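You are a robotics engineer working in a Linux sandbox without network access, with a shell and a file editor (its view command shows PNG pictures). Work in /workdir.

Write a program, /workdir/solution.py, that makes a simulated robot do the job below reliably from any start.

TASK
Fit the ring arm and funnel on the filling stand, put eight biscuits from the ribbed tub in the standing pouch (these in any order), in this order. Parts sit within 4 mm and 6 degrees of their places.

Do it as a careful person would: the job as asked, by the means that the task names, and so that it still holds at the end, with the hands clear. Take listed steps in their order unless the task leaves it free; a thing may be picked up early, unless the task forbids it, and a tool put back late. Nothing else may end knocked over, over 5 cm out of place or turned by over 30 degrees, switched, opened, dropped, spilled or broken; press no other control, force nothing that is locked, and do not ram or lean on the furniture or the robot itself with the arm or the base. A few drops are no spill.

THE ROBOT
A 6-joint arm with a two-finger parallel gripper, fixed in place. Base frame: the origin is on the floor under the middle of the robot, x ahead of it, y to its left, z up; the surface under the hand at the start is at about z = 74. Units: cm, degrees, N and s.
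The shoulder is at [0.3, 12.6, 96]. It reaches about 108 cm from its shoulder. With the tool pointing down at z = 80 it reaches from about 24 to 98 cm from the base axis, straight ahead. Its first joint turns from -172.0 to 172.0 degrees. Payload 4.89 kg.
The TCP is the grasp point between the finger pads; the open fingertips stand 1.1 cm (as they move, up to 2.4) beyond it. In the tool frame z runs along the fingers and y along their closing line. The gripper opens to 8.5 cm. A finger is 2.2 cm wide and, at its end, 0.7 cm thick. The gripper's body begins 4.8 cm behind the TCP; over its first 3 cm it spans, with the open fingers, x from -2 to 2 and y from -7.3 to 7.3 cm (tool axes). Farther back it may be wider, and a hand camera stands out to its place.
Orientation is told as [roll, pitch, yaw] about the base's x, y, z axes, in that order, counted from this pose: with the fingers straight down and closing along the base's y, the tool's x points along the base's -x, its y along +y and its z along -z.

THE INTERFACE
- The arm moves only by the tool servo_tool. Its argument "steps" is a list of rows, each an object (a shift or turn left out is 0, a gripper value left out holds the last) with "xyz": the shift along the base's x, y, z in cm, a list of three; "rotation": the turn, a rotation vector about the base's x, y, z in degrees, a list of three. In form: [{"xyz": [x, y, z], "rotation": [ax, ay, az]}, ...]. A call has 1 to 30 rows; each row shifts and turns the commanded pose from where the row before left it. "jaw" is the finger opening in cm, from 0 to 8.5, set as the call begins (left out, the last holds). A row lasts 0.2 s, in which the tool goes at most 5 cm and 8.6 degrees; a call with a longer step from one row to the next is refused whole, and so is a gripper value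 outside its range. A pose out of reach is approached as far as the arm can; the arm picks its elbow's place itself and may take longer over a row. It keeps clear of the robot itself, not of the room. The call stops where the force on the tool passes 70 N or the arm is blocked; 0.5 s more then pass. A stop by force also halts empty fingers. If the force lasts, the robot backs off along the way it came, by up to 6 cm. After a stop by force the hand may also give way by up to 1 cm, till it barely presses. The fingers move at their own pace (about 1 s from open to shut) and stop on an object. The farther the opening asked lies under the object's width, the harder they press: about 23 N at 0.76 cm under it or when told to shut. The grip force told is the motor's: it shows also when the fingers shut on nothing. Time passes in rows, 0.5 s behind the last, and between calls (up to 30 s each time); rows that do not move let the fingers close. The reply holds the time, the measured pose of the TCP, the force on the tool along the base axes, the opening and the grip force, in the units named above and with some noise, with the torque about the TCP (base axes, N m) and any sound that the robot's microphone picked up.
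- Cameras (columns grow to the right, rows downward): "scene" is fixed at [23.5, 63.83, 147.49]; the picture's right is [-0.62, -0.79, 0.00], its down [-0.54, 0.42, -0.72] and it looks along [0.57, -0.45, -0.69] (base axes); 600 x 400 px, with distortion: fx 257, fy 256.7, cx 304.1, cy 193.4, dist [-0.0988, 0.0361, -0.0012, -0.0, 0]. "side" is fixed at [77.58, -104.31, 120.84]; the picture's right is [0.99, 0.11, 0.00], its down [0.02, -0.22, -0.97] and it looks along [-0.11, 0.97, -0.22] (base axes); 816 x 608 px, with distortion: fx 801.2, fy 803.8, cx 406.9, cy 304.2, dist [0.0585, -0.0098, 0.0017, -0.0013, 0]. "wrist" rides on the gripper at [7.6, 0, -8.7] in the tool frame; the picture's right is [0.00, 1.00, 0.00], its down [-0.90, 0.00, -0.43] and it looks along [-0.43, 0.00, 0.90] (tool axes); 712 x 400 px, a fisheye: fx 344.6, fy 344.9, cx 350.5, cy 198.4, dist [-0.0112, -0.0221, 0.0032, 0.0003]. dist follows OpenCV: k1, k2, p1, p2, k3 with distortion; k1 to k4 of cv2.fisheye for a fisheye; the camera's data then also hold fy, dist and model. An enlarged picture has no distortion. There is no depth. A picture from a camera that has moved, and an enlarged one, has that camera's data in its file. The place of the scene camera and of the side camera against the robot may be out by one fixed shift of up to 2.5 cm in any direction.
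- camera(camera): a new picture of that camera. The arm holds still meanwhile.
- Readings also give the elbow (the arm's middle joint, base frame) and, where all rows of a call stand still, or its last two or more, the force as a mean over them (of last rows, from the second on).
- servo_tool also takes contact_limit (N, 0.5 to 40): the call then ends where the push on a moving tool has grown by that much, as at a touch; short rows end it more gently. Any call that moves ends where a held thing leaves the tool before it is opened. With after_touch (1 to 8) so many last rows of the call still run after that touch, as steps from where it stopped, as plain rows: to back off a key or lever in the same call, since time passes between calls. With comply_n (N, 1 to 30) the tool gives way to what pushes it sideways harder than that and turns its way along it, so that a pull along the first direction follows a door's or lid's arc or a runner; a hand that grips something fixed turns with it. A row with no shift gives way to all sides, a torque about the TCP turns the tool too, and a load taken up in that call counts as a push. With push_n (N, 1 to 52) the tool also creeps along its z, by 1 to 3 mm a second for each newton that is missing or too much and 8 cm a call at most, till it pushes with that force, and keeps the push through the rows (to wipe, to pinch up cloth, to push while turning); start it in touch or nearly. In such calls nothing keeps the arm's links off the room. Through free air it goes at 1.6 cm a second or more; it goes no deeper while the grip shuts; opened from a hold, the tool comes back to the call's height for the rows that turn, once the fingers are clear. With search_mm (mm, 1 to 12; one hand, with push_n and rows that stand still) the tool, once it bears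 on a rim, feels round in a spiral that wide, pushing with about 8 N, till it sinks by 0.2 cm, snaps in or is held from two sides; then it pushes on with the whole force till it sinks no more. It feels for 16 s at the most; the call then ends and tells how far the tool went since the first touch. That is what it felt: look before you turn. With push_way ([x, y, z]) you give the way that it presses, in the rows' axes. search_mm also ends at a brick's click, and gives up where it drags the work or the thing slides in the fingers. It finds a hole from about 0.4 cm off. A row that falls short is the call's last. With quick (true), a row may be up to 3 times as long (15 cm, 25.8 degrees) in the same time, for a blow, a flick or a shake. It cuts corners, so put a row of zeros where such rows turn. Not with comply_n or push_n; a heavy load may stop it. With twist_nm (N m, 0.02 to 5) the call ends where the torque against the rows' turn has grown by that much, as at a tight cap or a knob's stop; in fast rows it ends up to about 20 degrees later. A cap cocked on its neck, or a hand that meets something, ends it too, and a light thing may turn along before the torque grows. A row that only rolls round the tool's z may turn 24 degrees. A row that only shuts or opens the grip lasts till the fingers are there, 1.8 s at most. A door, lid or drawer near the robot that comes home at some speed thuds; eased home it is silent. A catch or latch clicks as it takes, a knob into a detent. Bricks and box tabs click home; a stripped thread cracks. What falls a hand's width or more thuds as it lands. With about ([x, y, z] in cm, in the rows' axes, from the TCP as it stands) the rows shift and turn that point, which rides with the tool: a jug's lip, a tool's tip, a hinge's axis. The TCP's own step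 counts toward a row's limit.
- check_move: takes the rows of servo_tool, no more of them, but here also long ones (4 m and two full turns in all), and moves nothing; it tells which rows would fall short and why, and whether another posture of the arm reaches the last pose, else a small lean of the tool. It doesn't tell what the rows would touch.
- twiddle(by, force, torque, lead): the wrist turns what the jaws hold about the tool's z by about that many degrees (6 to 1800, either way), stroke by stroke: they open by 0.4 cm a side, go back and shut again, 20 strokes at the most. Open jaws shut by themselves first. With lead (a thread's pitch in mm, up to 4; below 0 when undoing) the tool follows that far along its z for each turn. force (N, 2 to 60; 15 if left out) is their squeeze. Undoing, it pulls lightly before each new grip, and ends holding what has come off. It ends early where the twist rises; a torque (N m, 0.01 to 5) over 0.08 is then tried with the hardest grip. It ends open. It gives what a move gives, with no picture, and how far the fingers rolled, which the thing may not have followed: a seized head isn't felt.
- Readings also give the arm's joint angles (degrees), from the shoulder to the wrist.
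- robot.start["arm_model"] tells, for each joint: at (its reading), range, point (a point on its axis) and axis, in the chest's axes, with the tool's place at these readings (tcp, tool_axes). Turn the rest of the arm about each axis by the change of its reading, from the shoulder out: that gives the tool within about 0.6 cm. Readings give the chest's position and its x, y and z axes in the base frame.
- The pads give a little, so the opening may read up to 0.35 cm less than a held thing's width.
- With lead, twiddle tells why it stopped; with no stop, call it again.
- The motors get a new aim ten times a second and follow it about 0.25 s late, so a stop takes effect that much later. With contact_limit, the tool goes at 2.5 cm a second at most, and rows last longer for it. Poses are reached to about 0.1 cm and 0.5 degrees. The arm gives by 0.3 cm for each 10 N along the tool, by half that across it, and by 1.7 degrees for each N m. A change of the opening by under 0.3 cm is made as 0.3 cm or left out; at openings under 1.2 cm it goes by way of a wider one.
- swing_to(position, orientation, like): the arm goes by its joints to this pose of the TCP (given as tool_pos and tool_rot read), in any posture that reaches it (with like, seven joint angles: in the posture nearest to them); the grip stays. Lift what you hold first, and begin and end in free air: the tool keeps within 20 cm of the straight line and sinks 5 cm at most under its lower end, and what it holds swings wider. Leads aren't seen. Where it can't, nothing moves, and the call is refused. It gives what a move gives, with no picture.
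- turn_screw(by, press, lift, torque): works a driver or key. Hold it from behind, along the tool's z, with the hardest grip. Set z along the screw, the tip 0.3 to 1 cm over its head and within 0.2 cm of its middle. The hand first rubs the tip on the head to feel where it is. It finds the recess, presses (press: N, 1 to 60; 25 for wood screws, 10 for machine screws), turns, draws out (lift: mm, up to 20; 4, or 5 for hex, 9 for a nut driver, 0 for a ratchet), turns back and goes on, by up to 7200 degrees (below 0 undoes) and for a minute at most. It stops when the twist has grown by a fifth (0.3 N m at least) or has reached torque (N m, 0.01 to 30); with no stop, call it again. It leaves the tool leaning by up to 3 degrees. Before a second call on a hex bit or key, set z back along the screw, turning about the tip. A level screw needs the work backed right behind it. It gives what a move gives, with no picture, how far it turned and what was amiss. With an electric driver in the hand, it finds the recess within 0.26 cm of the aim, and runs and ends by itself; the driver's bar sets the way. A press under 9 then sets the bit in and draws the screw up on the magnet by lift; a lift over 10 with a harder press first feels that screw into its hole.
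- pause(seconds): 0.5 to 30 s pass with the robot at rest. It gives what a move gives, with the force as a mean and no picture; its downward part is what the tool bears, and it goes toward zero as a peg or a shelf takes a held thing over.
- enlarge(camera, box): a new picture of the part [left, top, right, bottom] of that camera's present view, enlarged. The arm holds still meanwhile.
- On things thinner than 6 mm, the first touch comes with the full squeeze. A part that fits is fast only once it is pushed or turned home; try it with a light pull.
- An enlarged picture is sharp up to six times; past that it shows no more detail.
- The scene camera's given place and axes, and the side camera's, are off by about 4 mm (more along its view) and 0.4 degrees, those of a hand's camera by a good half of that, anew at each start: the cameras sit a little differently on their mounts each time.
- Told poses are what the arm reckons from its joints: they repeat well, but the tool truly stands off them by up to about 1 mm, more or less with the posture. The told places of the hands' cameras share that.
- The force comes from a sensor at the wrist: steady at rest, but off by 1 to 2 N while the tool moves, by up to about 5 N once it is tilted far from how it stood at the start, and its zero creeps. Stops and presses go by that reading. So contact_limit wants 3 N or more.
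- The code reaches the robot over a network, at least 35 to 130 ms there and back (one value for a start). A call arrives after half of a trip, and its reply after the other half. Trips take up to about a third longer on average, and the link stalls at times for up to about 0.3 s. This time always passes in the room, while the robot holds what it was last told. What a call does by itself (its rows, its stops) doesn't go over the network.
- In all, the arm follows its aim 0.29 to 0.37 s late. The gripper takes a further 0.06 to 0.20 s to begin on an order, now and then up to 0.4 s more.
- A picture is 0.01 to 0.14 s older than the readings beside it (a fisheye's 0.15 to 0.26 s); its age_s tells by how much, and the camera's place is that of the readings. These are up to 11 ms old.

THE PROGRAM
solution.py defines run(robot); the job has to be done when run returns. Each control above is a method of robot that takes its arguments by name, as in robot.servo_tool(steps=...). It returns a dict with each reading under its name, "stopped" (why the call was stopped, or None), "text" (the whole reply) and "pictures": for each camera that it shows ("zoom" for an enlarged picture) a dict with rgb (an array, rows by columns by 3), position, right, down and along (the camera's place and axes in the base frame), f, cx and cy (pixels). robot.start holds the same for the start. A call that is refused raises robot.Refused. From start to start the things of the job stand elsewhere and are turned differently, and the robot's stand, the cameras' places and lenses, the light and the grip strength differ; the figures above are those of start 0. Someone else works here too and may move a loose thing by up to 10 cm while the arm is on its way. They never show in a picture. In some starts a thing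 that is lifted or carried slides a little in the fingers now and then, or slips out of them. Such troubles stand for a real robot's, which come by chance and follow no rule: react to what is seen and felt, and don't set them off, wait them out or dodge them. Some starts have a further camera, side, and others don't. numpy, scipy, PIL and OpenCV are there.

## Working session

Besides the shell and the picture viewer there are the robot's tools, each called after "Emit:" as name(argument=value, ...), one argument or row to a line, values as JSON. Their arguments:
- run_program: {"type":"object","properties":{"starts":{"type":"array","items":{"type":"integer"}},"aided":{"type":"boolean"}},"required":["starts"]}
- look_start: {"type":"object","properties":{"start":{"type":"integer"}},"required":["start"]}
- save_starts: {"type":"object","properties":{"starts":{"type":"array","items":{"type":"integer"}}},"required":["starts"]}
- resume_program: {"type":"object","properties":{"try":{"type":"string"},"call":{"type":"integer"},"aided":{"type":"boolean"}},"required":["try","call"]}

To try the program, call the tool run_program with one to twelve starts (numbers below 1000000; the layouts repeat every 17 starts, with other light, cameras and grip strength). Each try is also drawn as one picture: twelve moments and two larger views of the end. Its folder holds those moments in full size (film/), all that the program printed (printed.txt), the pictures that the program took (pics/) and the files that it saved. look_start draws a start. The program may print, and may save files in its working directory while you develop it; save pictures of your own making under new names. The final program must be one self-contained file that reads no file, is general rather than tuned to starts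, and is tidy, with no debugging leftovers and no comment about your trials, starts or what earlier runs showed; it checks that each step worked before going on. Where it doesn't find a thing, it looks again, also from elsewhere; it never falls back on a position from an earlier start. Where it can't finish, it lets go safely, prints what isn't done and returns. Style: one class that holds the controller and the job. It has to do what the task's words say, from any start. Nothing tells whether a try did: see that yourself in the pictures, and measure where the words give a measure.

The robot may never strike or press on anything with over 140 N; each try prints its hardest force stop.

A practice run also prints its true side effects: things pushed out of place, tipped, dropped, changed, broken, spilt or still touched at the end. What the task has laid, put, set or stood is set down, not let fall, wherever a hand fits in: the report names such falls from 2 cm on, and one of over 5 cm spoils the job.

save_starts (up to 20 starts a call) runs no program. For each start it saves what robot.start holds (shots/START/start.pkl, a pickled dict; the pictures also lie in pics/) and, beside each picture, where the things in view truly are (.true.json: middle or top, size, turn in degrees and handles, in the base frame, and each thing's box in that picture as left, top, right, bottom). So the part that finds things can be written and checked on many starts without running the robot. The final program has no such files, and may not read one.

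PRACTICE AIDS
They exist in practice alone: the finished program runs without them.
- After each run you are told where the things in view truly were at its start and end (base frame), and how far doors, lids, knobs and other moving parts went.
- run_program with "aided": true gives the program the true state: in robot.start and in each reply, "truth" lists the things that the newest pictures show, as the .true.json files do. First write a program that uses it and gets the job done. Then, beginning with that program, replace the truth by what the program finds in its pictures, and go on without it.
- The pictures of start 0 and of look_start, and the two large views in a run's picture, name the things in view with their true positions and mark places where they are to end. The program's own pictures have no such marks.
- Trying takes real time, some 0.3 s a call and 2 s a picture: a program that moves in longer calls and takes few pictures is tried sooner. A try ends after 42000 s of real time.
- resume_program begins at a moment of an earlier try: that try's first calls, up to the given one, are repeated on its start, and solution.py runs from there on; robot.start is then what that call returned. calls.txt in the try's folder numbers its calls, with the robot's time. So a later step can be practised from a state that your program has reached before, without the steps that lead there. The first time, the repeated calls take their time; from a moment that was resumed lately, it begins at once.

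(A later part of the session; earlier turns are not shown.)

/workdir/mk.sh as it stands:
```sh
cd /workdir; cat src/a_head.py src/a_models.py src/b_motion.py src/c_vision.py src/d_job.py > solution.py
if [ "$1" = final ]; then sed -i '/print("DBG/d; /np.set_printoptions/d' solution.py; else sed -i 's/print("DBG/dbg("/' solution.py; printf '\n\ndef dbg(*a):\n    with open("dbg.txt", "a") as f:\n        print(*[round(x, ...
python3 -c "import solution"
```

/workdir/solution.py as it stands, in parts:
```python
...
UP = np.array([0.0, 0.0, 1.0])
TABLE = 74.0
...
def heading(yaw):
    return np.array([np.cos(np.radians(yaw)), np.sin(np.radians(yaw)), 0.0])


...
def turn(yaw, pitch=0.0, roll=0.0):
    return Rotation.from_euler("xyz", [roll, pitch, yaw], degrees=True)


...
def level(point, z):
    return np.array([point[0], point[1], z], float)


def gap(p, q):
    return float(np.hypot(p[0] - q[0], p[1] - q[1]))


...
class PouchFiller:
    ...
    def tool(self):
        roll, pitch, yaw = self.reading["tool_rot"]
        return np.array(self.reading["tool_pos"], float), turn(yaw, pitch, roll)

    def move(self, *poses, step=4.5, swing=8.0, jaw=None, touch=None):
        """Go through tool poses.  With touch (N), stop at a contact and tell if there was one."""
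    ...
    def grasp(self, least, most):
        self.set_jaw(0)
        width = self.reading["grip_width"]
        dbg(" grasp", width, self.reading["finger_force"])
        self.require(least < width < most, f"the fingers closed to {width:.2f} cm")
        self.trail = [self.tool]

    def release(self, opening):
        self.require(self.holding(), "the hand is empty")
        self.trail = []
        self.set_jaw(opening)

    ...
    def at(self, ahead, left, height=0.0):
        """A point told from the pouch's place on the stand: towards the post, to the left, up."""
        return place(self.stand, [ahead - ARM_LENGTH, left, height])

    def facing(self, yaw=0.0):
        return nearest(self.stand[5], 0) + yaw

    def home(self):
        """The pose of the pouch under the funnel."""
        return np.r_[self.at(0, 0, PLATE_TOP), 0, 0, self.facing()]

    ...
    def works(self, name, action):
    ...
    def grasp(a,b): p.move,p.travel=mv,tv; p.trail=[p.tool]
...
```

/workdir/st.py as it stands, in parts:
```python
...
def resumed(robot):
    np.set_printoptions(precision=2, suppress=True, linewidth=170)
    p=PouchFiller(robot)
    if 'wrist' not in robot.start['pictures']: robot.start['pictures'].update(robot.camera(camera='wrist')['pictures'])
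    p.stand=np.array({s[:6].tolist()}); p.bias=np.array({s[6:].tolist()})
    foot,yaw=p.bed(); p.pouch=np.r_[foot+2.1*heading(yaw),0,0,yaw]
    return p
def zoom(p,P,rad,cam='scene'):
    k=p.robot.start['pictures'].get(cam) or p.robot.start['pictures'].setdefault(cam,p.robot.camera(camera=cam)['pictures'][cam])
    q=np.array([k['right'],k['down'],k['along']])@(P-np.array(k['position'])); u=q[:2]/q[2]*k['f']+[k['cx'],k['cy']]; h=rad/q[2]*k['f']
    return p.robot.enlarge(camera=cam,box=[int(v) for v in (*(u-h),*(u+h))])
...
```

```bash
cd /workdir; for r in 091 092 093 094; do echo == $r; cat runs/${r}_start114/printed.txt | cut -c1-200; ls runs/${r}_start114/pics | grep png | head -40 | tr '\n' ' '; done; cat res.py; cat mos.py
```

```text
== 091
pouch [ 69.1   36.94  74.09  -0.34  -1.4  128.4 ] [([69.1, 36.8, 81.2], None, None, None)]
grasp 0.16 22.8
0 [62.79, 31.9, 84.63] [0.5, -2.4, 1.8] 0.16 22.6 None
6 [61.57, 31.33, 84.85] [-0.4, -3.0, 1.9] 0.16 22.7 None
12 [60.46, 30.73, 85.1] [-1.1, -3.5, 1.9] 0.16 22.6 None
18 [59.17, 30.16, 85.25] [-1.2, -4.3, 2.2] 0.16 23.1 None
24 [58.01, 29.54, 85.44] [-2.2, -4.6, 2.0] 0.16 23.0 None
0 [58.72, 28.28, 84.7] [-2.3, -4.7, 2.4] 0.16 22.7 None
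6 [60.75, 26.2, 84.7] [-3.2, -4.0, 2.6] 0.16 22.3 None
12 [62.84, 24.11, 84.69] [-3.0, -4.2, 2.4] 0.16 22.6 None
18 [64.98, 21.97, 84.76] [-2.7, -4.3, 2.4] 0.16 22.9 None
24 [65.71, 21.26, 84.73] [-2.6, -4.5, 1.5] 0.16 23.0 None
[([71.9, 17.1, 82.1], None, None, None)]
409_zoom.png 410_wrist.png 413_zoom.png 416_zoom.png 419_scene.png 420_scene.png 421_zoom.png 422_wrist.png 424_zoom.png 425_wrist.png 427_zoom.png 428_wrist.png 430_zoom.png 431_wrist.png 433_zoom.png 434_wrist.png 436_zoom.png 437_wrist.png 439_zoom.png 440_wrist.png 442_zoom.png 443_wrist.png 445_zoom.png 446_wrist.png 448_zoom.png 449_wrist.png 451_zoom.png 452_wrist.png 454_zoom.png 455_wrist.png 460_zoom.png 463_zoom.png 464_scene.png == 092
pouch [ 69.1   36.96  74.12  -0.34  -1.74 128.45] grasp 0.16 22.5
True [72.27 17.62 74.92  4.54  1.49 47.  ]
410_zoom.png 411_wrist.png 414_zoom.png 417_zoom.png 428_zoom.png 431_zoom.png == 093
[63.85, 32.35, 84.04] [0.4, -40.0, 38.5] 0.16 22.7 [1.1, -1.8, 1.9]
16.74173586291449 6.037045433611455
Trouble (x): stopped in row 21: the held thing left the tool; the commanded pose is now the measured one
[59.96, 30.29, 85.15] [-0.9, -42.8, -9.3] 0.0 19.0 [-1.6, -4.0, 2.5]
421_wrist.png 422_scene.png 423_zoom.png 424_wrist.png 426_zoom.png 427_wrist.png == 094
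Trouble (x): stopped in row 15: the held thing left the tool; the commanded pose is now the measured one
False [ 69.1   36.96  74.12  -0.34  -1.74 128.45]
422_wrist.png 424_scene.png 425_zoom.png """res.py RUN STEPTEXT [nth]: appends resumed() with the state at that step; prints the call to resume from"""
import sys,re
d='runs/'+sys.argv[1]; L=open(d+'/dbg.txt').read().split('\n')
i=[k for k,l in enumerate(L) if l.startswith(' step') and sys.argv[2] in l][int(sys.argv[3]) if len(sys.argv)>3 else 0]
t=float(L[i].split()[-1]); st=L[i+1][7:]
C=[l.split() for l in open(d+'/calls.txt') if l[0].isdigit()]
n=max(int(c[0]) for c in C if float(c[1])<=t+.01)
if n<len(C) and [c for c in C if int(c[0])==n+1][0][3] in('enlarge','camera'): n+=1
print(L[i],'call',n)
open('solution.py','a').write(f"""

def resumed(robot):
    np.set_printoptions(precision=2, suppress=True, linewidth=170)
    p=PouchFiller(robot)
    for k,v in {st}.items(): setattr(p,k,[tuple(s) for s in v] if k=='slots' else np.array(v) if isinstance(v,list) else v)
    if 'wrist' not in robot.start['pictures']: robot.start['pictures'].update(robot.camera(camera='wrist')['pictures'])
    return p
def zoom(p,P,rad,cam='scene'):
    k=p.robot.start['pictures'].get(cam) or p.robot.start['pictures'].setdefault(cam,p.robot.camera(camera=cam)['pictures'][cam])
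    q=np.array([k['right'],k['down'],k['along']])@(P-np.array(k['position'])); u=q[:2]/q[2]*k['f']+[k['cx'],k['cy']]; h=rad/q[2]*k['f']
    return p.robot.enlarge(camera=cam,box=[int(v) for v in (*(u-h),*(u+h))])
def inhand(p):
    pos,rot=p.tool; T=[t for t in p.robot.camera(camera='wrist')['truth'] if t['name']=='biscuit']
    t=min(T,key=lambda t:np.linalg.norm(t['centre']-pos)); return np.round(rot.inv().apply(t['centre']-pos),2).tolist(),p.reading['grip_width'],p.reading['finger_force']
""")
import sys,cv2,numpy as np
def mosaic(ims,cols,w=None,labels=None):
    w=w or max(i.shape[1] for i in ims)
    ims=[cv2.resize(i,(w,int(round(i.shape[0]*w/i.shape[1]))),interpolation=cv2.INTER_AREA if w<i.shape[1] else cv2.INTER_CUBIC) for i in ims]
    if labels:
        for i,l in zip(ims,labels): cv2.putText(i,l,(4,16),0,0.55,(0,0,0),3); cv2.putText(i,l,(4,16),0,0.55,(0,255,255),1)
    rows=[]
    for r in range(0,len(ims),cols):
        row=ims[r:r+cols]; h=max(i.shape[0] for i in row)
        row=[np.pad(i,((0,h-i.shape[0]),(0,0),(0,0))) for i in row]
        row+= [np.zeros_like(row[0])]*(cols-len(row))
        rows.append(np.hstack(row))
    return np.vstack(rows)
if __name__=='__main__':
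    out,cols,w=sys.argv[1],int(sys.argv[2]),int(sys.argv[3])
    fs=sys.argv[4:]
    cv2.imwrite(out,mosaic([cv2.imread(f) for f in fs],cols,w,[f.replace('runs/','').replace('/pics','').replace('.png','') for f in fs]),[1,92])
```

```bash
cd /workdir; P=runs/091_start114/pics; python3 mos.py m.jpg 3 600 $P/422_wrist.png $P/425_wrist.png $P/437_wrist.png $P/421_zoom.png $P/424_zoom.png $P/436_zoom.png runs/093_start114/pics/421_wrist.png runs/093_start114/pics/424_wrist.png runs/093_start114/pics/427_wrist.png
```

```text
(no output)
```

View /workdir/m.jpg

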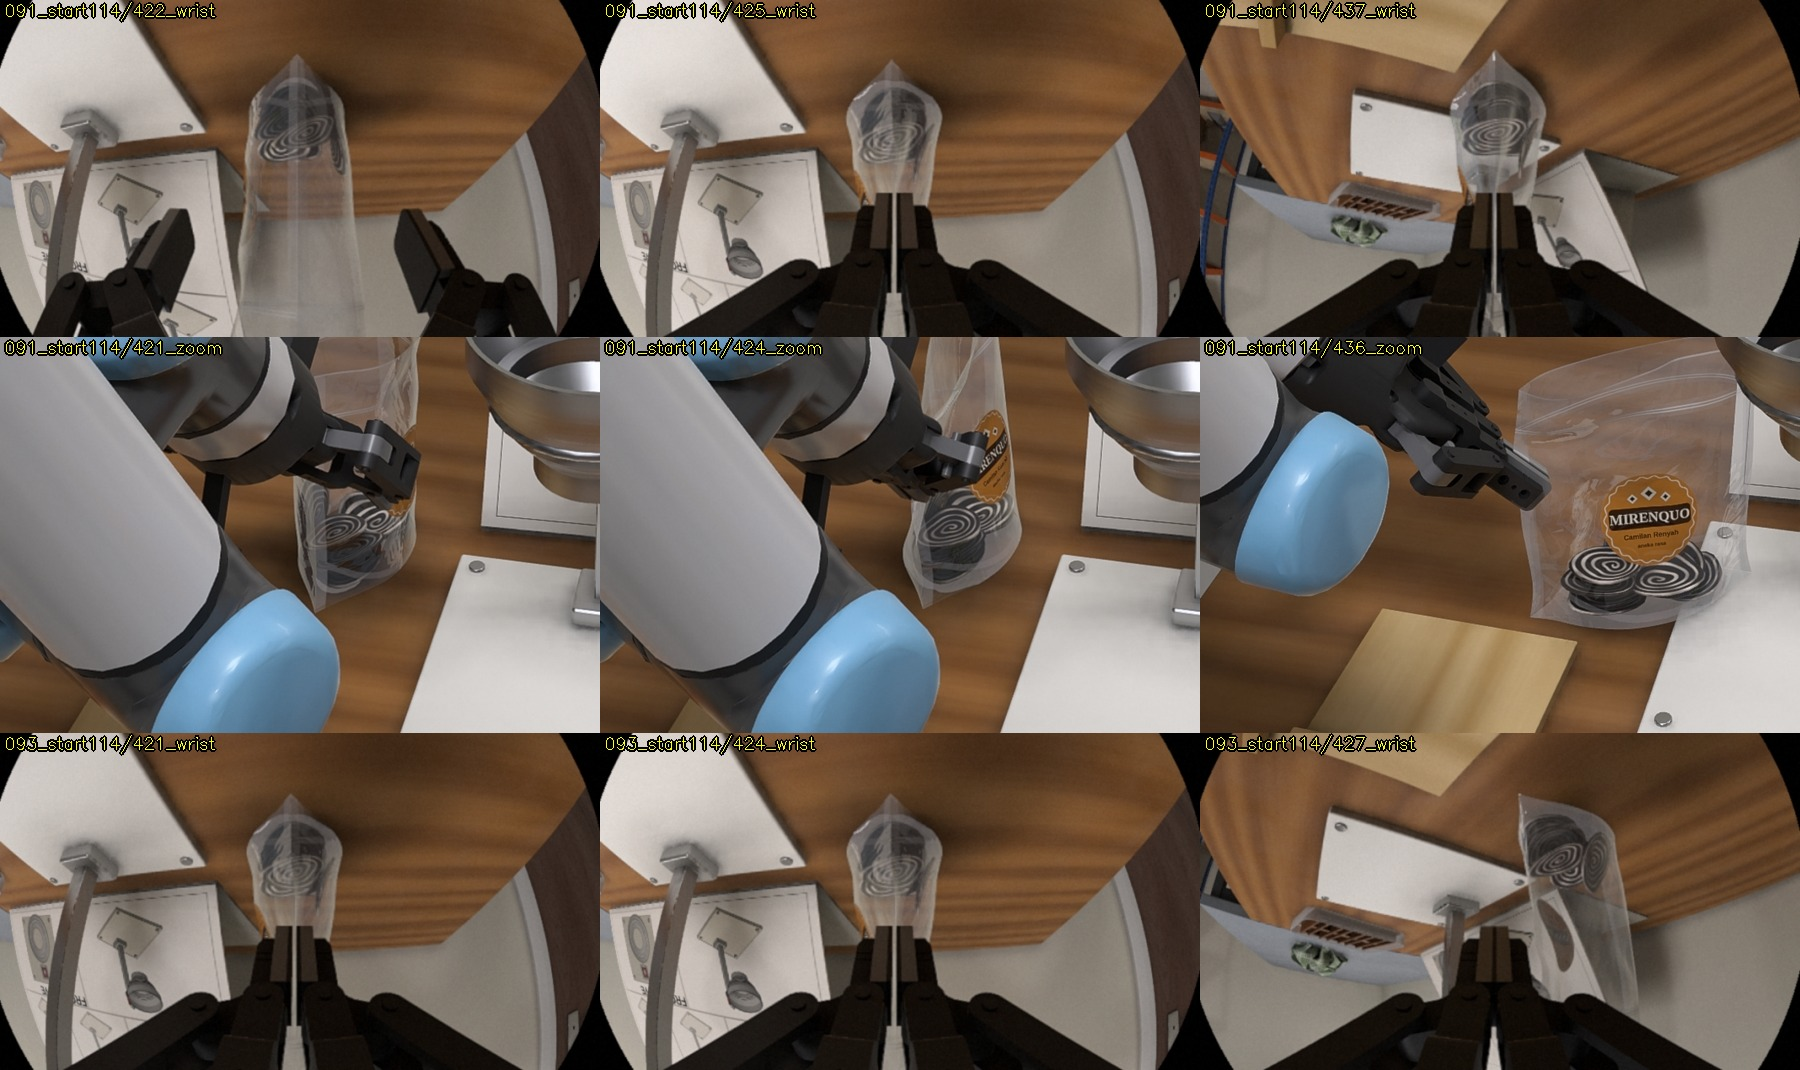

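```bash
cd /workdir; ls runs | tail -3; cat ed.py; grep -n "6.9\|7.7" src/d_job.py; ls runs/090_start114/pics | grep png | tail -22 | tr '\n' ' '
```

```text
092_start114
093_start114
094_start114
import re
def sub(f,a,b,n=1):
    f='/workdir/src/'+f+'.py'; s=open(f).read(); assert s.count(a)>=1,(f,a); assert n==0 or s.count(a)==n,(f,a,s.count(a)); open(f,'w').write(s.replace(a,b))
def meth(f,name,new):
    f='/workdir/src/'+f+'.py'; s=open(f).read()
    m=re.search(r'(    @\w+\n)?    def '+name+r'\(.*?(?=\n    (@|def |# ---)|\n\ndef |\Z)',s,re.S); assert m,name
    open(f,'w').write(s[:m.start()]+(new.strip('\n')+'\n' if new else '')+s[m.end()+(0 if new else 1):])
424:        seam = level(place(self.pouch, [0, 6.9, height]), TABLE + height)
434:        way.append((self.at(-0.5, 7.7, height + 0.7 * (away > 9)), rotation))
408_zoom.png 411_zoom.png 414_zoom.png 425_zoom.png 428_zoom.png 431_zoom.png 434_zoom.png 445_zoom.png 449_zoom.png 452_zoom.png 455_zoom.png 458_zoom.png 461_zoom.png 464_zoom.png 474_zoom.png 477_zoom.png 480_zoom.png 483_zoom.png 494_zoom.png 497_zoom.png 501_zoom.png 504_zoom.png 
```

```bash
cd /workdir; sed -n 430,490p runs/090_start114/calls.txt | tr '\n' ';'; cat > h_deep.py <<'EOF'
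def run(robot):
    p=resumed(robot); p.opening=8.5
    pos,rotation=p.tool
    yaw=p.reading['tool_rot'][2]+90; side=heading(yaw+90)
    p.pouch=np.r_[level(pos-6.9*side,TABLE),0,0,yaw]
    print('start',pos,p.reading['tool_rot'],p.reading['grip_width'],p.pouch,gap(p.pouch,p.home()))
    height=10
    seam=pos-DEEPER*side
    if DEEPER: p.move((seam,rotation),step=2)
    def carry():
        p.grasp(0.07,0.9); print('grasp',p.reading['grip_width'],p.reading['finger_force'],p.reading['contact_force'])
        away=gap(p.pouch,p.home())
        way=[(seam+np.interp(away,[9,13],[0,2.5])*UP,rotation)]
        rot=turn(p.facing(-83),-44)
        way+=[(p.at(*point)+height*UP,rot) for point in ((5,27-DEEPER,3),(1,21.5-DEEPER,2),(-0.5,19-DEEPER,1.4),(-0.5,17.5-DEEPER,0.7)) if point[1]+DEEPER<away+10]
        way.append((p.at(-0.5,7.7-DEEPER,height+0.7*(away>9)),rot))
        p.move(*way,step=0.5,swing=2.5)
        zoom(p,p.tool[0]-3*UP,11,'scene')
        p.release(8.5)
        p.move((p.at(0,16.5,14),rot),step=1.5)
        zoom(p,p.at(0,0,10),13,'scene')
    print(p.works('x',carry)); print(p.home())
EOF
sh mk.sh; python3 st.py 090_start114 71.4 16.3; cp solution.py base114.py; echo "DEEPER=1.2" >> solution.py; cat h_deep.py >> solution.py
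```

```text
430 820.8 s pause;431 820.8 s enlarge;432 826.4 s servo_tool;433 828.1 s servo_tool;434 830.3 s servo_tool;435 833.7 s servo_tool;436 835.0 s servo_tool;437 836.4 s servo_tool;438 840.7 s servo_tool;439 842.4 s servo_tool;440 847.5 s servo_tool;441 848.5 s pause;442 848.6 s enlarge;443 850.0 s servo_tool;444 851.1 s pause;445 851.1 s enlarge;446 853.4 s servo_tool;447 854.4 s pause;448 854.5 s enlarge;449 856.8 s servo_tool;450 857.9 s pause;451 857.9 s enlarge;452 863.5 s servo_tool;453 865.3 s servo_tool;454 867.4 s servo_tool;455 871.7 s servo_tool;456 873.0 s servo_tool;457 877.4 s servo_tool;458 879.1 s servo_tool;459 881.4 s servo_tool;[77.934 22.768 74.     0.     0.    45.137  0.063  0.155  0.85   0.163 -0.084 -0.036] 1.0
```

Emit:
resume_program(
  try="090_start114",
  call=367,
)

```text
start 114: the program ran to its end; ended at 736 s after 11 calls; force stops 0; side effects: none; picture: runs/095_start114/film.png
truly, at the start (base frame, cm): ring arm middle [48.3, 25.9, 76.5], turned 94.0 degrees; wide funnel middle [66.9, 46.8, 78.3], turned 155.0 degrees; biscuit middle [84.8, 0.6, 76.4], turned -59.0 degrees; standing pouch middle [71.4, 16.3, 82.0]; biscuit middle [81.3, -1.2, 76.3], turned -59.0 degrees; biscuit middle [84.1, -6.4, 76.3], turned -70.0 degrees; biscuit middle [94.6, -0.5, 76.3], turned -70.0 degrees; biscuit middle [91.8, 4.5, 76.4], turned -59.0 degrees; biscuit middle [91.5, -3.1, 76.3], turned -59.0 degrees; biscuit middle [88.0, -5.1, 76.3], turned -59.0 degrees; biscuit middle [87.8, 3.3, 76.3], turned -70.0 degrees; ring rest middle [50.5, 24.8, 75.0], turned -47.0 degrees
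truly, at the end (base frame, cm): ring arm middle [73.3, 18.1, 95.2], turned -45.0 degrees; wide funnel middle [71.6, 16.2, 95.2], turned 153.0 degrees; biscuit middle [73.1, 17.7, 77.0], turned -41.0 degrees; standing pouch middle [71.6, 16.6, 82.1]; biscuit middle [73.1, 14.6, 75.2], turned 66.0 degrees; biscuit middle [70.0, 17.5, 75.9], turned -48.0 degrees; biscuit middle [69.6, 17.8, 75.2], turned -46.0 degrees; biscuit middle [72.6, 15.4, 75.8], turned -56.0 degrees; biscuit middle [71.7, 15.2, 76.5], turned -44.0 degrees; biscuit middle [69.3, 18.2, 76.6], turned -79.0 degrees; biscuit middle [69.8, 17.9, 77.3], turned -84.0 degrees; ring rest middle [50.5, 24.8, 75.0], turned -47.0 degrees; leaflet middle [98.2, 26.7, 87.3], turned -42.0 degrees; ribbed tub middle [88.3, -1.0, 75.1], turned -61.0 degrees
truly, parts that move: light switch rocker turns from -7 (shut) to 7 (open) degrees: 7 at the start, 7 to 7 on the way, 7 at the end
start [63.86 32.35 84.04] [0.4, -39.9, 38.5] 8.5 [ 69.26  36.65  74.     0.     0.   128.5 ] 20.50240754737024
grasp 0.16 22.9 [1.1, -2.0, 1.9]
True
[71.46 16.26 74.8   0.    0.   45.14]
```

Emit:
resume_program(
  try="090_start114",
  call=386,
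)

```text
start 114: the program ran to its end; ended at 750 s after 3 calls; force stops 0; side effects: fill pouch was pushed out of place; fill pouch is still touched; picture: runs/096_start114/film.png
truly, at the start (base frame, cm): ring arm middle [48.3, 25.9, 76.5], turned 94.0 degrees; wide funnel middle [66.9, 46.8, 78.3], turned 155.0 degrees; biscuit middle [84.8, 0.6, 76.4], turned -59.0 degrees; standing pouch middle [71.4, 16.3, 82.0]; biscuit middle [81.3, -1.2, 76.3], turned -59.0 degrees; biscuit middle [84.1, -6.4, 76.3], turned -70.0 degrees; biscuit middle [94.6, -0.5, 76.3], turned -70.0 degrees; biscuit middle [91.8, 4.5, 76.4], turned -59.0 degrees; biscuit middle [91.5, -3.1, 76.3], turned -59.0 degrees; biscuit middle [88.0, -5.1, 76.3], turned -59.0 degrees; biscuit middle [87.8, 3.3, 76.3], turned -70.0 degrees; ring rest middle [50.5, 24.8, 75.0], turned -47.0 degrees
truly, at the end (base frame, cm): ring arm middle [73.3, 18.1, 95.2], turned -45.0 degrees; wide funnel middle [71.6, 16.2, 95.2], turned 153.0 degrees; biscuit middle [68.3, 36.9, 76.0], turned 34.0 degrees; standing pouch middle [68.2, 35.4, 81.3]; biscuit middle [70.4, 35.4, 74.4], turned 132.0 degrees; biscuit middle [66.7, 33.9, 75.1], turned 15.0 degrees; biscuit middle [66.0, 33.6, 74.4], turned 15.0 degrees; biscuit middle [69.5, 35.1, 75.0], turned 9.0 degrees; biscuit middle [69.9, 35.0, 75.8], turned 28.0 degrees; biscuit middle [65.9, 33.7, 75.8], turned -6.0 degrees; biscuit middle [67.2, 34.0, 76.4], turned -35.0 degrees; ring rest middle [50.5, 24.8, 75.0], turned -47.0 degrees; leaflet middle [98.2, 26.7, 87.3], turned -42.0 degrees; ribbed tub middle [88.3, -1.0, 75.1], turned -61.0 degrees
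truly, parts that move: light switch rocker turns from -7 (shut) to 7 (open) degrees: 7 at the start, 7 to 7 on the way, 7 at the end
start [62.05 34.03 83.92] [0.1, -40.0, 18.5] 8.46 [ 68.59  36.22  74.     0.     0.   108.5 ] 20.162813902808235
Trouble (x): the fingers closed to 0.90 cm
False
[71.46 16.26 74.8   0.    0.   45.14]
```

Emit:
resume_program(
  try="090_start114",
  call=415,
)

```text
start 114: the program ran to its end; ended at 803 s after 3 calls; force stops 0; side effects: fill pouch was pushed out of place; fill pouch is still touched; picture: runs/097_start114/film.png
truly, at the start (base frame, cm): ring arm middle [48.3, 25.9, 76.5], turned 94.0 degrees; wide funnel middle [66.9, 46.8, 78.3], turned 155.0 degrees; biscuit middle [84.8, 0.6, 76.4], turned -59.0 degrees; standing pouch middle [71.4, 16.3, 82.0]; biscuit middle [81.3, -1.2, 76.3], turned -59.0 degrees; biscuit middle [84.1, -6.4, 76.3], turned -70.0 degrees; biscuit middle [94.6, -0.5, 76.3], turned -70.0 degrees; biscuit middle [91.8, 4.5, 76.4], turned -59.0 degrees; biscuit middle [91.5, -3.1, 76.3], turned -59.0 degrees; biscuit middle [88.0, -5.1, 76.3], turned -59.0 degrees; biscuit middle [87.8, 3.3, 76.3], turned -70.0 degrees; ring rest middle [50.5, 24.8, 75.0], turned -47.0 degrees
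truly, at the end (base frame, cm): ring arm middle [73.3, 18.1, 95.2], turned -45.0 degrees; wide funnel middle [71.6, 16.2, 95.2], turned 153.0 degrees; biscuit middle [68.1, 36.7, 76.0], turned 21.0 degrees; standing pouch middle [67.8, 35.2, 81.3]; biscuit middle [70.2, 35.3, 74.4], turned 124.0 degrees; biscuit middle [66.0, 34.0, 75.1], turned 9.0 degrees; biscuit middle [65.6, 34.0, 74.4], turned 9.0 degrees; biscuit middle [69.4, 35.0, 75.0], turned 2.0 degrees; biscuit middle [69.7, 34.7, 75.7], turned 28.0 degrees; biscuit middle [65.9, 33.7, 75.8], turned -10.0 degrees; biscuit middle [68.2, 34.0, 76.3], turned -33.0 degrees; ring rest middle [50.5, 24.8, 75.0], turned -47.0 degrees; leaflet middle [98.2, 26.7, 87.3], turned -42.0 degrees; ribbed tub middle [88.3, -1.0, 75.1], turned -61.0 degrees
truly, parts that move: light switch rocker turns from -7 (shut) to 7 (open) degrees: 7 at the start, 7 to 7 on the way, 7 at the end
start [62.77 29.72 84.  ] [-0.3, -39.8, 46.2] 8.5 [ 67.55  34.7   74.     0.     0.   136.2 ] 18.84947706999049
Trouble (x): the fingers closed to 1.36 cm
False
[71.46 16.26 74.8   0.    0.   45.14]
```

Emit:
resume_program(
  try="090_start114",
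  call=433,
)

```text
start 114: the program ran to its end; ended at 853 s after 11 calls; force stops 0; side effects: none; picture: runs/098_start114/film.png
truly, at the start (base frame, cm): ring arm middle [48.3, 25.9, 76.5], turned 94.0 degrees; wide funnel middle [66.9, 46.8, 78.3], turned 155.0 degrees; biscuit middle [84.8, 0.6, 76.4], turned -59.0 degrees; standing pouch middle [71.4, 16.3, 82.0]; biscuit middle [81.3, -1.2, 76.3], turned -59.0 degrees; biscuit middle [84.1, -6.4, 76.3], turned -70.0 degrees; biscuit middle [94.6, -0.5, 76.3], turned -70.0 degrees; biscuit middle [91.8, 4.5, 76.4], turned -59.0 degrees; biscuit middle [91.5, -3.1, 76.3], turned -59.0 degrees; biscuit middle [88.0, -5.1, 76.3], turned -59.0 degrees; biscuit middle [87.8, 3.3, 76.3], turned -70.0 degrees; ring rest middle [50.5, 24.8, 75.0], turned -47.0 degrees
truly, at the end (base frame, cm): ring arm middle [73.3, 18.1, 95.2], turned -45.0 degrees; wide funnel middle [71.6, 16.2, 95.2], turned 153.0 degrees; biscuit middle [74.3, 17.0, 77.0], turned -46.0 degrees; standing pouch middle [72.2, 16.0, 82.0]; biscuit middle [74.0, 14.8, 75.2], turned 57.0 degrees; biscuit middle [71.0, 18.0, 75.9], turned -60.0 degrees; biscuit middle [70.9, 18.3, 75.2], turned -60.0 degrees; biscuit middle [73.3, 15.0, 75.8], turned -68.0 degrees; biscuit middle [73.0, 14.9, 76.4], turned -41.0 degrees; biscuit middle [70.5, 18.3, 76.6], turned -81.0 degrees; biscuit middle [71.4, 16.5, 76.9], turned -118.0 degrees; ring rest middle [50.5, 24.8, 75.0], turned -47.0 degrees; leaflet middle [98.2, 26.7, 87.3], turned -42.0 degrees; ribbed tub middle [88.3, -1.0, 75.1], turned -61.0 degrees
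truly, parts that move: light switch rocker turns from -7 (shut) to 7 (open) degrees: 7 at the start, 7 to 7 on the way, 7 at the end
start [61.56 31.76 83.98] [-0.5, -40.0, 25.4] 8.5 [ 67.79  34.72  74.     0.     0.   115.4 ] 18.818856851319797
grasp 0.47 23.0 [-10.4, 14.7, 2.5]
True
[71.46 16.26 74.8   0.    0.   45.14]
```

Emit:
resume_program(
  try="090_start114",
  call=453,
)

```text
start 114: the program ran to its end; ended at 871 s after 4 calls; force stops 0; side effects: fill pouch was pushed out of place; fill pouch is still touched; picture: runs/099_start114/film.png
truly, at the start (base frame, cm): ring arm middle [48.3, 25.9, 76.5], turned 94.0 degrees; wide funnel middle [66.9, 46.8, 78.3], turned 155.0 degrees; biscuit middle [84.8, 0.6, 76.4], turned -59.0 degrees; standing pouch middle [71.4, 16.3, 82.0]; biscuit middle [81.3, -1.2, 76.3], turned -59.0 degrees; biscuit middle [84.1, -6.4, 76.3], turned -70.0 degrees; biscuit middle [94.6, -0.5, 76.3], turned -70.0 degrees; biscuit middle [91.8, 4.5, 76.4], turned -59.0 degrees; biscuit middle [91.5, -3.1, 76.3], turned -59.0 degrees; biscuit middle [88.0, -5.1, 76.3], turned -59.0 degrees; biscuit middle [87.8, 3.3, 76.3], turned -70.0 degrees; ring rest middle [50.5, 24.8, 75.0], turned -47.0 degrees
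truly, at the end (base frame, cm): ring arm middle [73.3, 18.1, 95.2], turned -45.0 degrees; wide funnel middle [71.6, 16.2, 95.2], turned 153.0 degrees; biscuit middle [67.3, 36.2, 76.4], turned 33.0 degrees; standing pouch middle [67.5, 34.9, 81.7]; biscuit middle [69.0, 35.5, 74.5], turned 137.0 degrees; biscuit middle [65.3, 33.6, 75.4], turned 16.0 degrees; biscuit middle [64.9, 33.2, 74.7], turned 11.0 degrees; biscuit middle [68.7, 34.7, 75.1], turned 9.0 degrees; biscuit middle [69.5, 34.8, 75.9], turned 36.0 degrees; biscuit middle [65.6, 33.2, 76.1], turned 2.0 degrees; biscuit middle [68.4, 33.9, 76.3], turned -47.0 degrees; ring rest middle [50.5, 24.8, 75.0], turned -47.0 degrees; leaflet middle [98.2, 26.7, 87.3], turned -42.0 degrees; ribbed tub middle [88.3, -1.0, 75.1], turned -61.0 degrees
truly, parts that move: light switch rocker turns from -7 (shut) to 7 (open) degrees: 7 at the start, 7 to 7 on the way, 7 at the end
start [60.37 32.29 84.07] [0.0, -39.9, 28.9] 8.46 [ 66.41  35.62  74.     0.     0.   118.9 ] 20.01051499339606
grasp 0.2 22.9 [6.0, -19.1, 2.0]
Trouble (x): stopped in row 13: the held thing left the tool; the commanded pose is now the measured one
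False
[71.46 16.26 74.8   0.    0.   45.14]
```

```bash
cd /workdir; ls runs/096_start114/film runs/099_start114/film; ls runs/090_start114/pics | grep png | tail -40 | tr '\n' ' '; cat src/c_vision.py
```

```text
runs/096_start114/film:
00_709s.png
01_709s.png
02_709s.png
03_747s.png
04_747s.png
05_747s.png
06_747s.png
07_747s.png
08_747s.png
09_750s.png
10_750s.png
11_750s.png

runs/099_start114/film:
00_826s.png
01_826s.png
02_826s.png
03_871s.png
04_871s.png
05_871s.png
06_871s.png
07_871s.png
08_871s.png
09_871s.png
10_871s.png
11_871s.png
312_zoom.png 319_wrist.png 327_zoom.png 335_zoom.png 344_zoom.png 351_wrist.png 359_zoom.png 367_zoom.png 376_zoom.png 379_zoom.png 383_wrist.png 386_zoom.png 389_wrist.png 392_zoom.png 395_wrist.png 398_zoom.png 401_wrist.png 404_wrist.png 408_zoom.png 411_zoom.png 414_zoom.png 425_zoom.png 428_zoom.png 431_zoom.png 434_zoom.png 445_zoom.png 449_zoom.png 452_zoom.png 455_zoom.png 458_zoom.png 461_zoom.png 464_zoom.png 474_zoom.png 477_zoom.png 480_zoom.png 483_zoom.png 494_zoom.png 497_zoom.png 501_zoom.png 504_zoom.png     # ------------------------------------------------------------------ vision

    @staticmethod
    def channels(picture):
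        if "channels" not in picture:
            rgb = cv2.GaussianBlur(np.asarray(picture["rgb"], np.float32), (0, 0), 0.8)
            r, g, b = np.moveaxis(np.log(rgb + 8), 2, 0)
            light = (r + g + b) / 3
            picture["channels"] = [light, -light, b - r, r - b, r - 1.5 * g + 0.5 * b]
        return picture["channels"]

    def project(self, picture, points, bias=None):
        bias = self.bias if bias is None else bias
        axes = np.array([picture["right"], picture["down"], picture["along"]])
        seen = (np.asarray(points) - picture["position"]) @ axes.T - bias[:3]
        seen = seen @ Rotation.from_rotvec(bias[3:], degrees=True).as_matrix()
        if picture.get("model") == "fisheye":
            off = np.hypot(seen[..., 0], seen[..., 1]) + 1e-9
            angle = np.minimum(np.arctan2(off, seen[..., 2]), 1.5)
            scale = angle * np.polyval([*picture["dist"][::-1], 1], angle ** 2) / off
        else:
            scale = 1 / np.maximum(seen[..., 2], 1e-3)
        focal = [picture["f"], picture.get("fy", picture["f"])]
        return seen[..., :2] * scale[..., None] * focal + [picture["cx"], picture["cy"]]

    def sample(self, picture, channel, pixels):
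        """A channel at a grid of pixels; not a number outside the picture."""
        pixels = np.clip(pixels, -9, 9999).astype(np.float32)
        return cv2.remap(self.channels(picture)[int(channel)], pixels[..., 0], pixels[..., 1],
                         cv2.INTER_LINEAR, borderValue=np.nan)

    def patch(self, picture, channel, pose, xs, ys, z=0.0):
        """A channel on a level grid that is given in a thing's own frame."""
        points = [place(pose, [[x, y, z] for x in xs]) for y in ys]
        return self.sample(picture, channel, self.project(picture, points))

    def scan(self, picture, model, guess, reach, turns=(0,), cell=0.4, allowed=None):
        """Slide and turn a model about a guessed pose; gives the best pose and its score.

        allowed, if given, tells which of a list of places count.
        """
        side = int(reach / cell)
        pad = int(np.linalg.norm(model[:, :3], axis=1).max() / cell) + 3
        steps = np.arange(-side - pad, side + pad + 1) * cell
        grid = np.stack(np.meshgrid(guess[0] + steps, guess[1] + steps, [0.0], indexing="ij"),
                        axis=-1)[:, :, 0]
        places = grid[pad:-pad, pad:-pad]
        counts = allowed(places.reshape(-1, 3)).reshape(places.shape[:2]) if allowed else 1
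        layers = {}

        def window(point, channel):
            i, j, k = np.round((point - guess[:3]) / [cell, cell, cell / 2]).astype(int)
            if (k, channel) not in layers:
                pixels = self.project(picture, grid + UP * (guess[2] + k * cell / 2))
                layers[k, channel] = self.sample(picture, channel, pixels)
            return layers[k, channel][pad + i:pad + i + 2 * side + 1,
                                      pad + j:pad + j + 2 * side + 1]

        best, top = None, -np.inf
        for angle in turns:
            pose = np.add(guess, [0, 0, 0, 0, 0, angle], dtype=float)
            inner = place(pose, model[:, :3] - cell * model[:, 3:6])
            outer = place(pose, model[:, :3] + cell * model[:, 3:6])
            total = sum(np.fmin(np.fmax(window(p, c) - window(q, c), -0.08), 0.16)
                        for p, q, c in zip(inner, outer, model[:, 9]))
            total = total * counts / (0.16 * len(model))
            i, j = np.unravel_index(total.argmax(), total.shape)
            if total[i, j] > top:
                pose[:2] += (np.array([i, j]) - side) * cell
                best, top = pose, float(total[i, j])
        return best, top

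    def edges(self, picture, model, pose, reach, bias=None):
        """The steepest fall of each edge point's channel within reach of where it should be."""
        rotation = attitude(pose)
        eye = rotation.inv().apply(picture["position"] - pose[:3])
        shows = np.sum((eye - model[:, :3]) * model[:, 3:6], axis=1) > 0
        local = model[:, :3] - np.outer(shows * model[:, 10], UP)
        pixels, right, ahead = (self.project(picture, place(pose, local + shift), bias)
                                for shift in (0, reach * model[:, 3:6], 0.01 * model[:, 6:9]))
        normal = (ahead - pixels)[:, ::-1] * [1, -1]
        normal /= np.linalg.norm(normal, axis=1, keepdims=True) + 1e-12
        width = np.sum((right - pixels) * normal, axis=1)
        normal *= np.sign(width)[:, None]
        offsets = np.outer(np.maximum(np.abs(width), 2.5), np.linspace(-1, 1, 41))
        line = pixels[:, None] + offsets[..., None] * normal[:, None]
        fall = np.zeros(offsets.shape)
        for channel in np.unique(model[:, 9]):
            rows = model[:, 9] == channel
            step = 1.5 * normal[rows, None]
            fall[rows] = (self.sample(picture, channel, line[rows] - step)
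                          - self.sample(picture, channel, line[rows] + step))
        inside = np.isfinite(fall).all(axis=1)
        peak = np.nan_to_num(fall).argmax(axis=1)
        rows = np.arange(len(model))
        found = inside & (peak > 0) & (peak < 40) & (fall[rows, peak] > 0.06)
        return local[found], line[rows, peak][found], normal[found], int(inside.sum())

    def fit(self, pictures, model, guess, slack, reach=0.6, calibrate=False):
        """Fit a model's pose to its edges.  Gives the pose and the share of edges that agree.

        slack tells how far each figure may differ from the guess.  With calibrate, the error
        of the hand camera's mount is fitted too.
        """
        guess = np.r_[guess, np.zeros(6)] if calibrate else np.array(guess, float)
        slack = np.r_[slack, [0.3] * 6] if calibrate else np.array(slack, float)
        free = slack > 0
        state = guess.copy()

        def misfit(values, matches):
            state[free] = values
            bias = state[6:] if calibrate else None
            errors = [np.sum((self.project(picture, place(state, local), bias) - pixels) * normal,
                             axis=1)
                      for picture, (local, pixels, normal, _) in zip(pictures, matches)
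                      if len(local)]
            return np.concatenate([(values - guess[free]) / slack[free], *errors])

        for share, spread in ((1, 3), (1, 2), (0.6, 1.5), (0.4, 1), (0.3, 1)):
            bias = state[6:] if calibrate else None
            matches = [self.edges(p, model, state, reach * share, bias) for p in pictures]
            result = least_squares(misfit, state[free], args=(matches,), loss="soft_l1",
                                   f_scale=spread, x_scale=slack[free], max_nfev=12)
            state[free] = result.x
        agree = np.sum(np.abs(result.fun[free.sum():]) < 2.5)
        expected = max(sum(match[3] for match in matches), 0.4 * len(model))
        return state, float(agree / expected)
```

View /workdir/runs/096_start114/film.png

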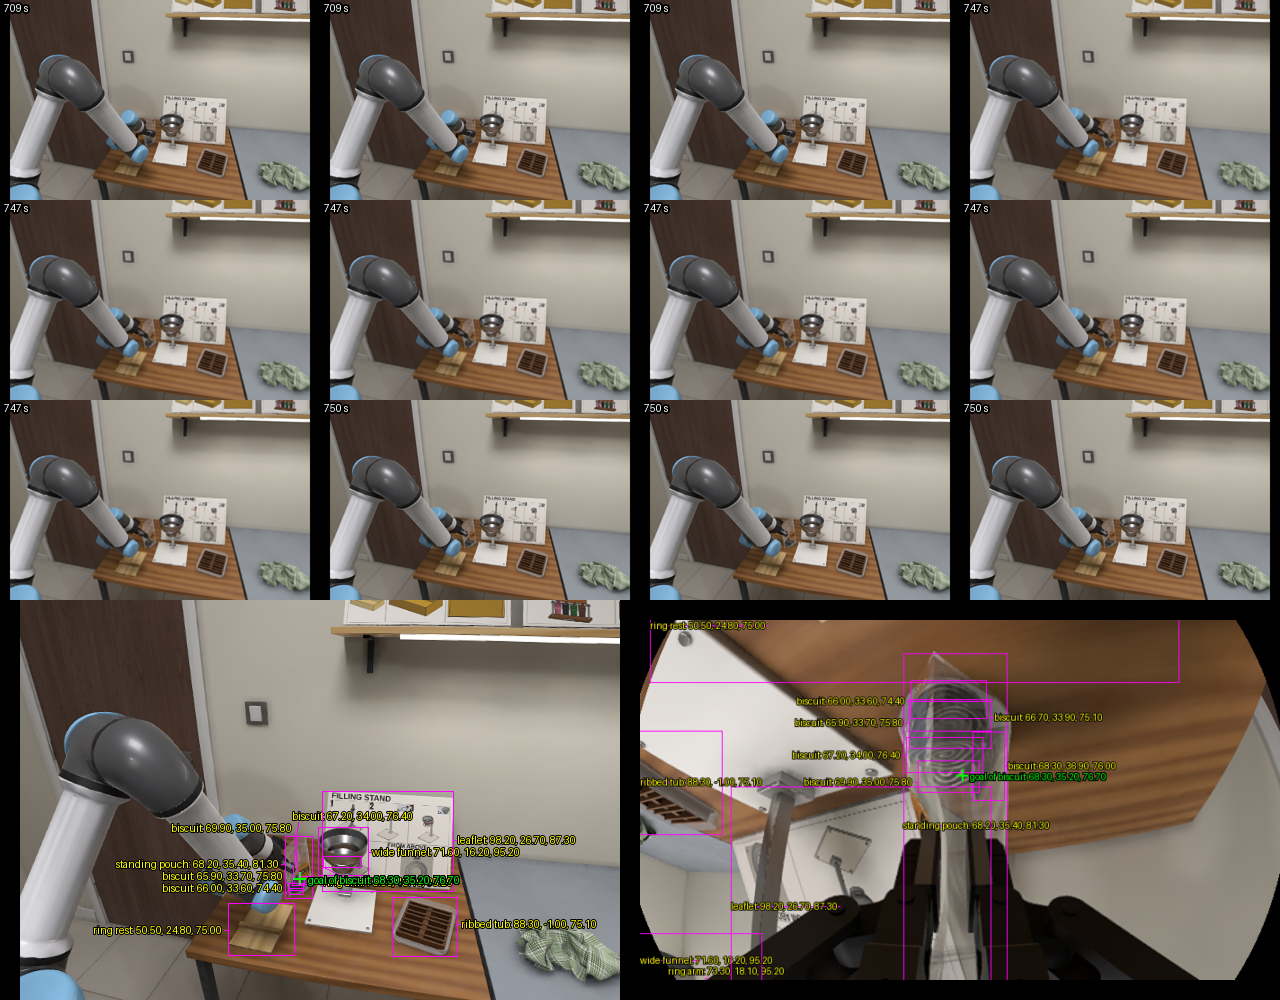

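```bash
cd /workdir; P=runs/090_start114/pics; python3 mos.py m.jpg 4 450 $P/411_zoom.png $P/414_zoom.png $P/425_zoom.png $P/434_zoom.png $P/445_zoom.png $P/464_zoom.png $P/483_zoom.png $P/504_zoom.png
```

```text
(no output)
```

View /workdir/m.jpg

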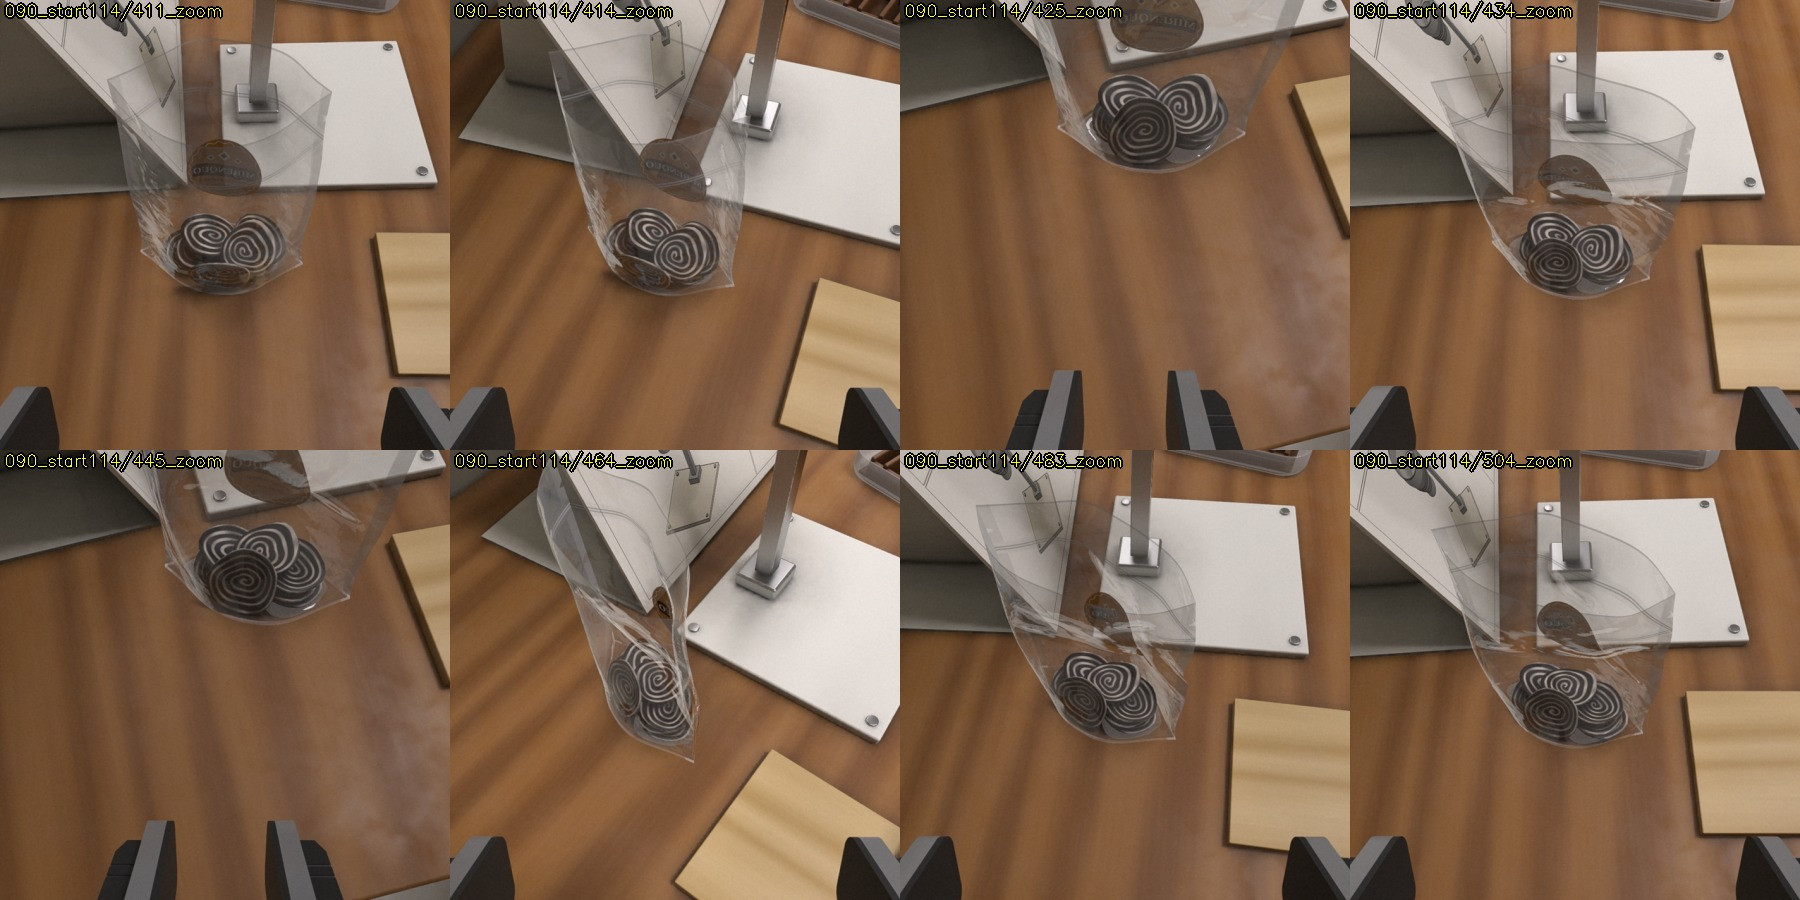

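```bash
cd /workdir; sed -i 's/p.grasp(0.07,0.9)/p.grasp(0.07,1.8)/' h_deep.py; cp base114.py solution.py; echo "DEEPER=0.9" >> solution.py; cat h_deep.py >> solution.py
```

```text
(no output)
```

Emit:
resume_program(
  try="090_start114",
  call=367,
)

```text
start 114: the program ran to its end; ended at 719 s after 4 calls; force stops 0; side effects: fill pouch was pushed out of place; picture: runs/100_start114/film.png
truly, at the start (base frame, cm): ring arm middle [48.3, 25.9, 76.5], turned 94.0 degrees; wide funnel middle [66.9, 46.8, 78.3], turned 155.0 degrees; biscuit middle [84.8, 0.6, 76.4], turned -59.0 degrees; standing pouch middle [71.4, 16.3, 82.0]; biscuit middle [81.3, -1.2, 76.3], turned -59.0 degrees; biscuit middle [84.1, -6.4, 76.3], turned -70.0 degrees; biscuit middle [94.6, -0.5, 76.3], turned -70.0 degrees; biscuit middle [91.8, 4.5, 76.4], turned -59.0 degrees; biscuit middle [91.5, -3.1, 76.3], turned -59.0 degrees; biscuit middle [88.0, -5.1, 76.3], turned -59.0 degrees; biscuit middle [87.8, 3.3, 76.3], turned -70.0 degrees; ring rest middle [50.5, 24.8, 75.0], turned -47.0 degrees
truly, at the end (base frame, cm): ring arm middle [73.3, 18.1, 95.2], turned -45.0 degrees; wide funnel middle [71.6, 16.2, 95.2], turned 153.0 degrees; biscuit middle [68.6, 37.6, 78.7], turned 14.0 degrees; standing pouch middle [68.6, 36.0, 83.8]; biscuit middle [71.3, 35.8, 76.8], turned 117.0 degrees; biscuit middle [67.0, 34.9, 77.4], turned 6.0 degrees; biscuit middle [66.5, 34.8, 76.7], turned 6.0 degrees; biscuit middle [70.3, 35.9, 77.4], turned -5.0 degrees; biscuit middle [70.0, 35.1, 78.1], turned 10.0 degrees; biscuit middle [65.9, 34.9, 78.1], turned -24.0 degrees; biscuit middle [66.7, 35.1, 78.8], turned -15.0 degrees; ring rest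 middle [50.5, 24.8, 75.0], turned -47.0 degrees; leaflet middle [98.2, 26.7, 87.3], turned -42.0 degrees
start [63.86 32.35 84.04] [0.4, -39.9, 38.5] 8.5 [ 69.26  36.65  74.     0.     0.   128.5 ] 20.50240754737024
grasp 0.16 23.1 [0.6, -1.8, 1.5]
Trouble (x): stopped in row 30: the held thing left the tool; the commanded pose is now the measured one
False
[71.46 16.26 74.8   0.    0.   45.14]
```

Emit:
resume_program(
  try="090_start114",
  call=386,
)

```text
start 114: the program ran to its end; ended at 752 s after 4 calls; force stops 0; side effects: fill pouch was pushed out of place; fill pouch is still touched; picture: runs/101_start114/film.png
truly, at the start (base frame, cm): ring arm middle [48.3, 25.9, 76.5], turned 94.0 degrees; wide funnel middle [66.9, 46.8, 78.3], turned 155.0 degrees; biscuit middle [84.8, 0.6, 76.4], turned -59.0 degrees; standing pouch middle [71.4, 16.3, 82.0]; biscuit middle [81.3, -1.2, 76.3], turned -59.0 degrees; biscuit middle [84.1, -6.4, 76.3], turned -70.0 degrees; biscuit middle [94.6, -0.5, 76.3], turned -70.0 degrees; biscuit middle [91.8, 4.5, 76.4], turned -59.0 degrees; biscuit middle [91.5, -3.1, 76.3], turned -59.0 degrees; biscuit middle [88.0, -5.1, 76.3], turned -59.0 degrees; biscuit middle [87.8, 3.3, 76.3], turned -70.0 degrees; ring rest middle [50.5, 24.8, 75.0], turned -47.0 degrees
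truly, at the end (base frame, cm): ring arm middle [73.3, 18.1, 95.2], turned -45.0 degrees; wide funnel middle [71.6, 16.2, 95.2], turned 153.0 degrees; biscuit middle [67.4, 36.3, 76.6], turned 36.0 degrees; standing pouch middle [67.9, 35.2, 82.0]; biscuit middle [69.1, 34.8, 74.8], turned 131.0 degrees; biscuit middle [65.3, 33.5, 75.9], turned 12.0 degrees; biscuit middle [64.6, 33.1, 75.3], turned 14.0 degrees; biscuit middle [68.2, 34.6, 75.4], turned 7.0 degrees; biscuit middle [69.0, 34.5, 76.2], turned 28.0 degrees; biscuit middle [65.1, 33.3, 76.7], turned -6.0 degrees; biscuit middle [66.6, 33.7, 77.1], turned -32.0 degrees; ring rest middle [50.5, 24.8, 75.0], turned -47.0 degrees; leaflet middle [98.2, 26.7, 87.3], turned -42.0 degrees; ribbed tub middle [88.3, -1.0, 75.1], turned -61.0 degrees
start [62.05 34.03 83.92] [0.1, -40.0, 18.5] 8.46 [ 68.59  36.22  74.     0.     0.   108.5 ] 20.162813902808235
grasp 0.55 22.0 [5.6, -33.6, 2.6]
Trouble (x): stopped in row 5: the held thing left the tool; the commanded pose is now the measured one
False
[71.46 16.26 74.8   0.    0.   45.14]
```

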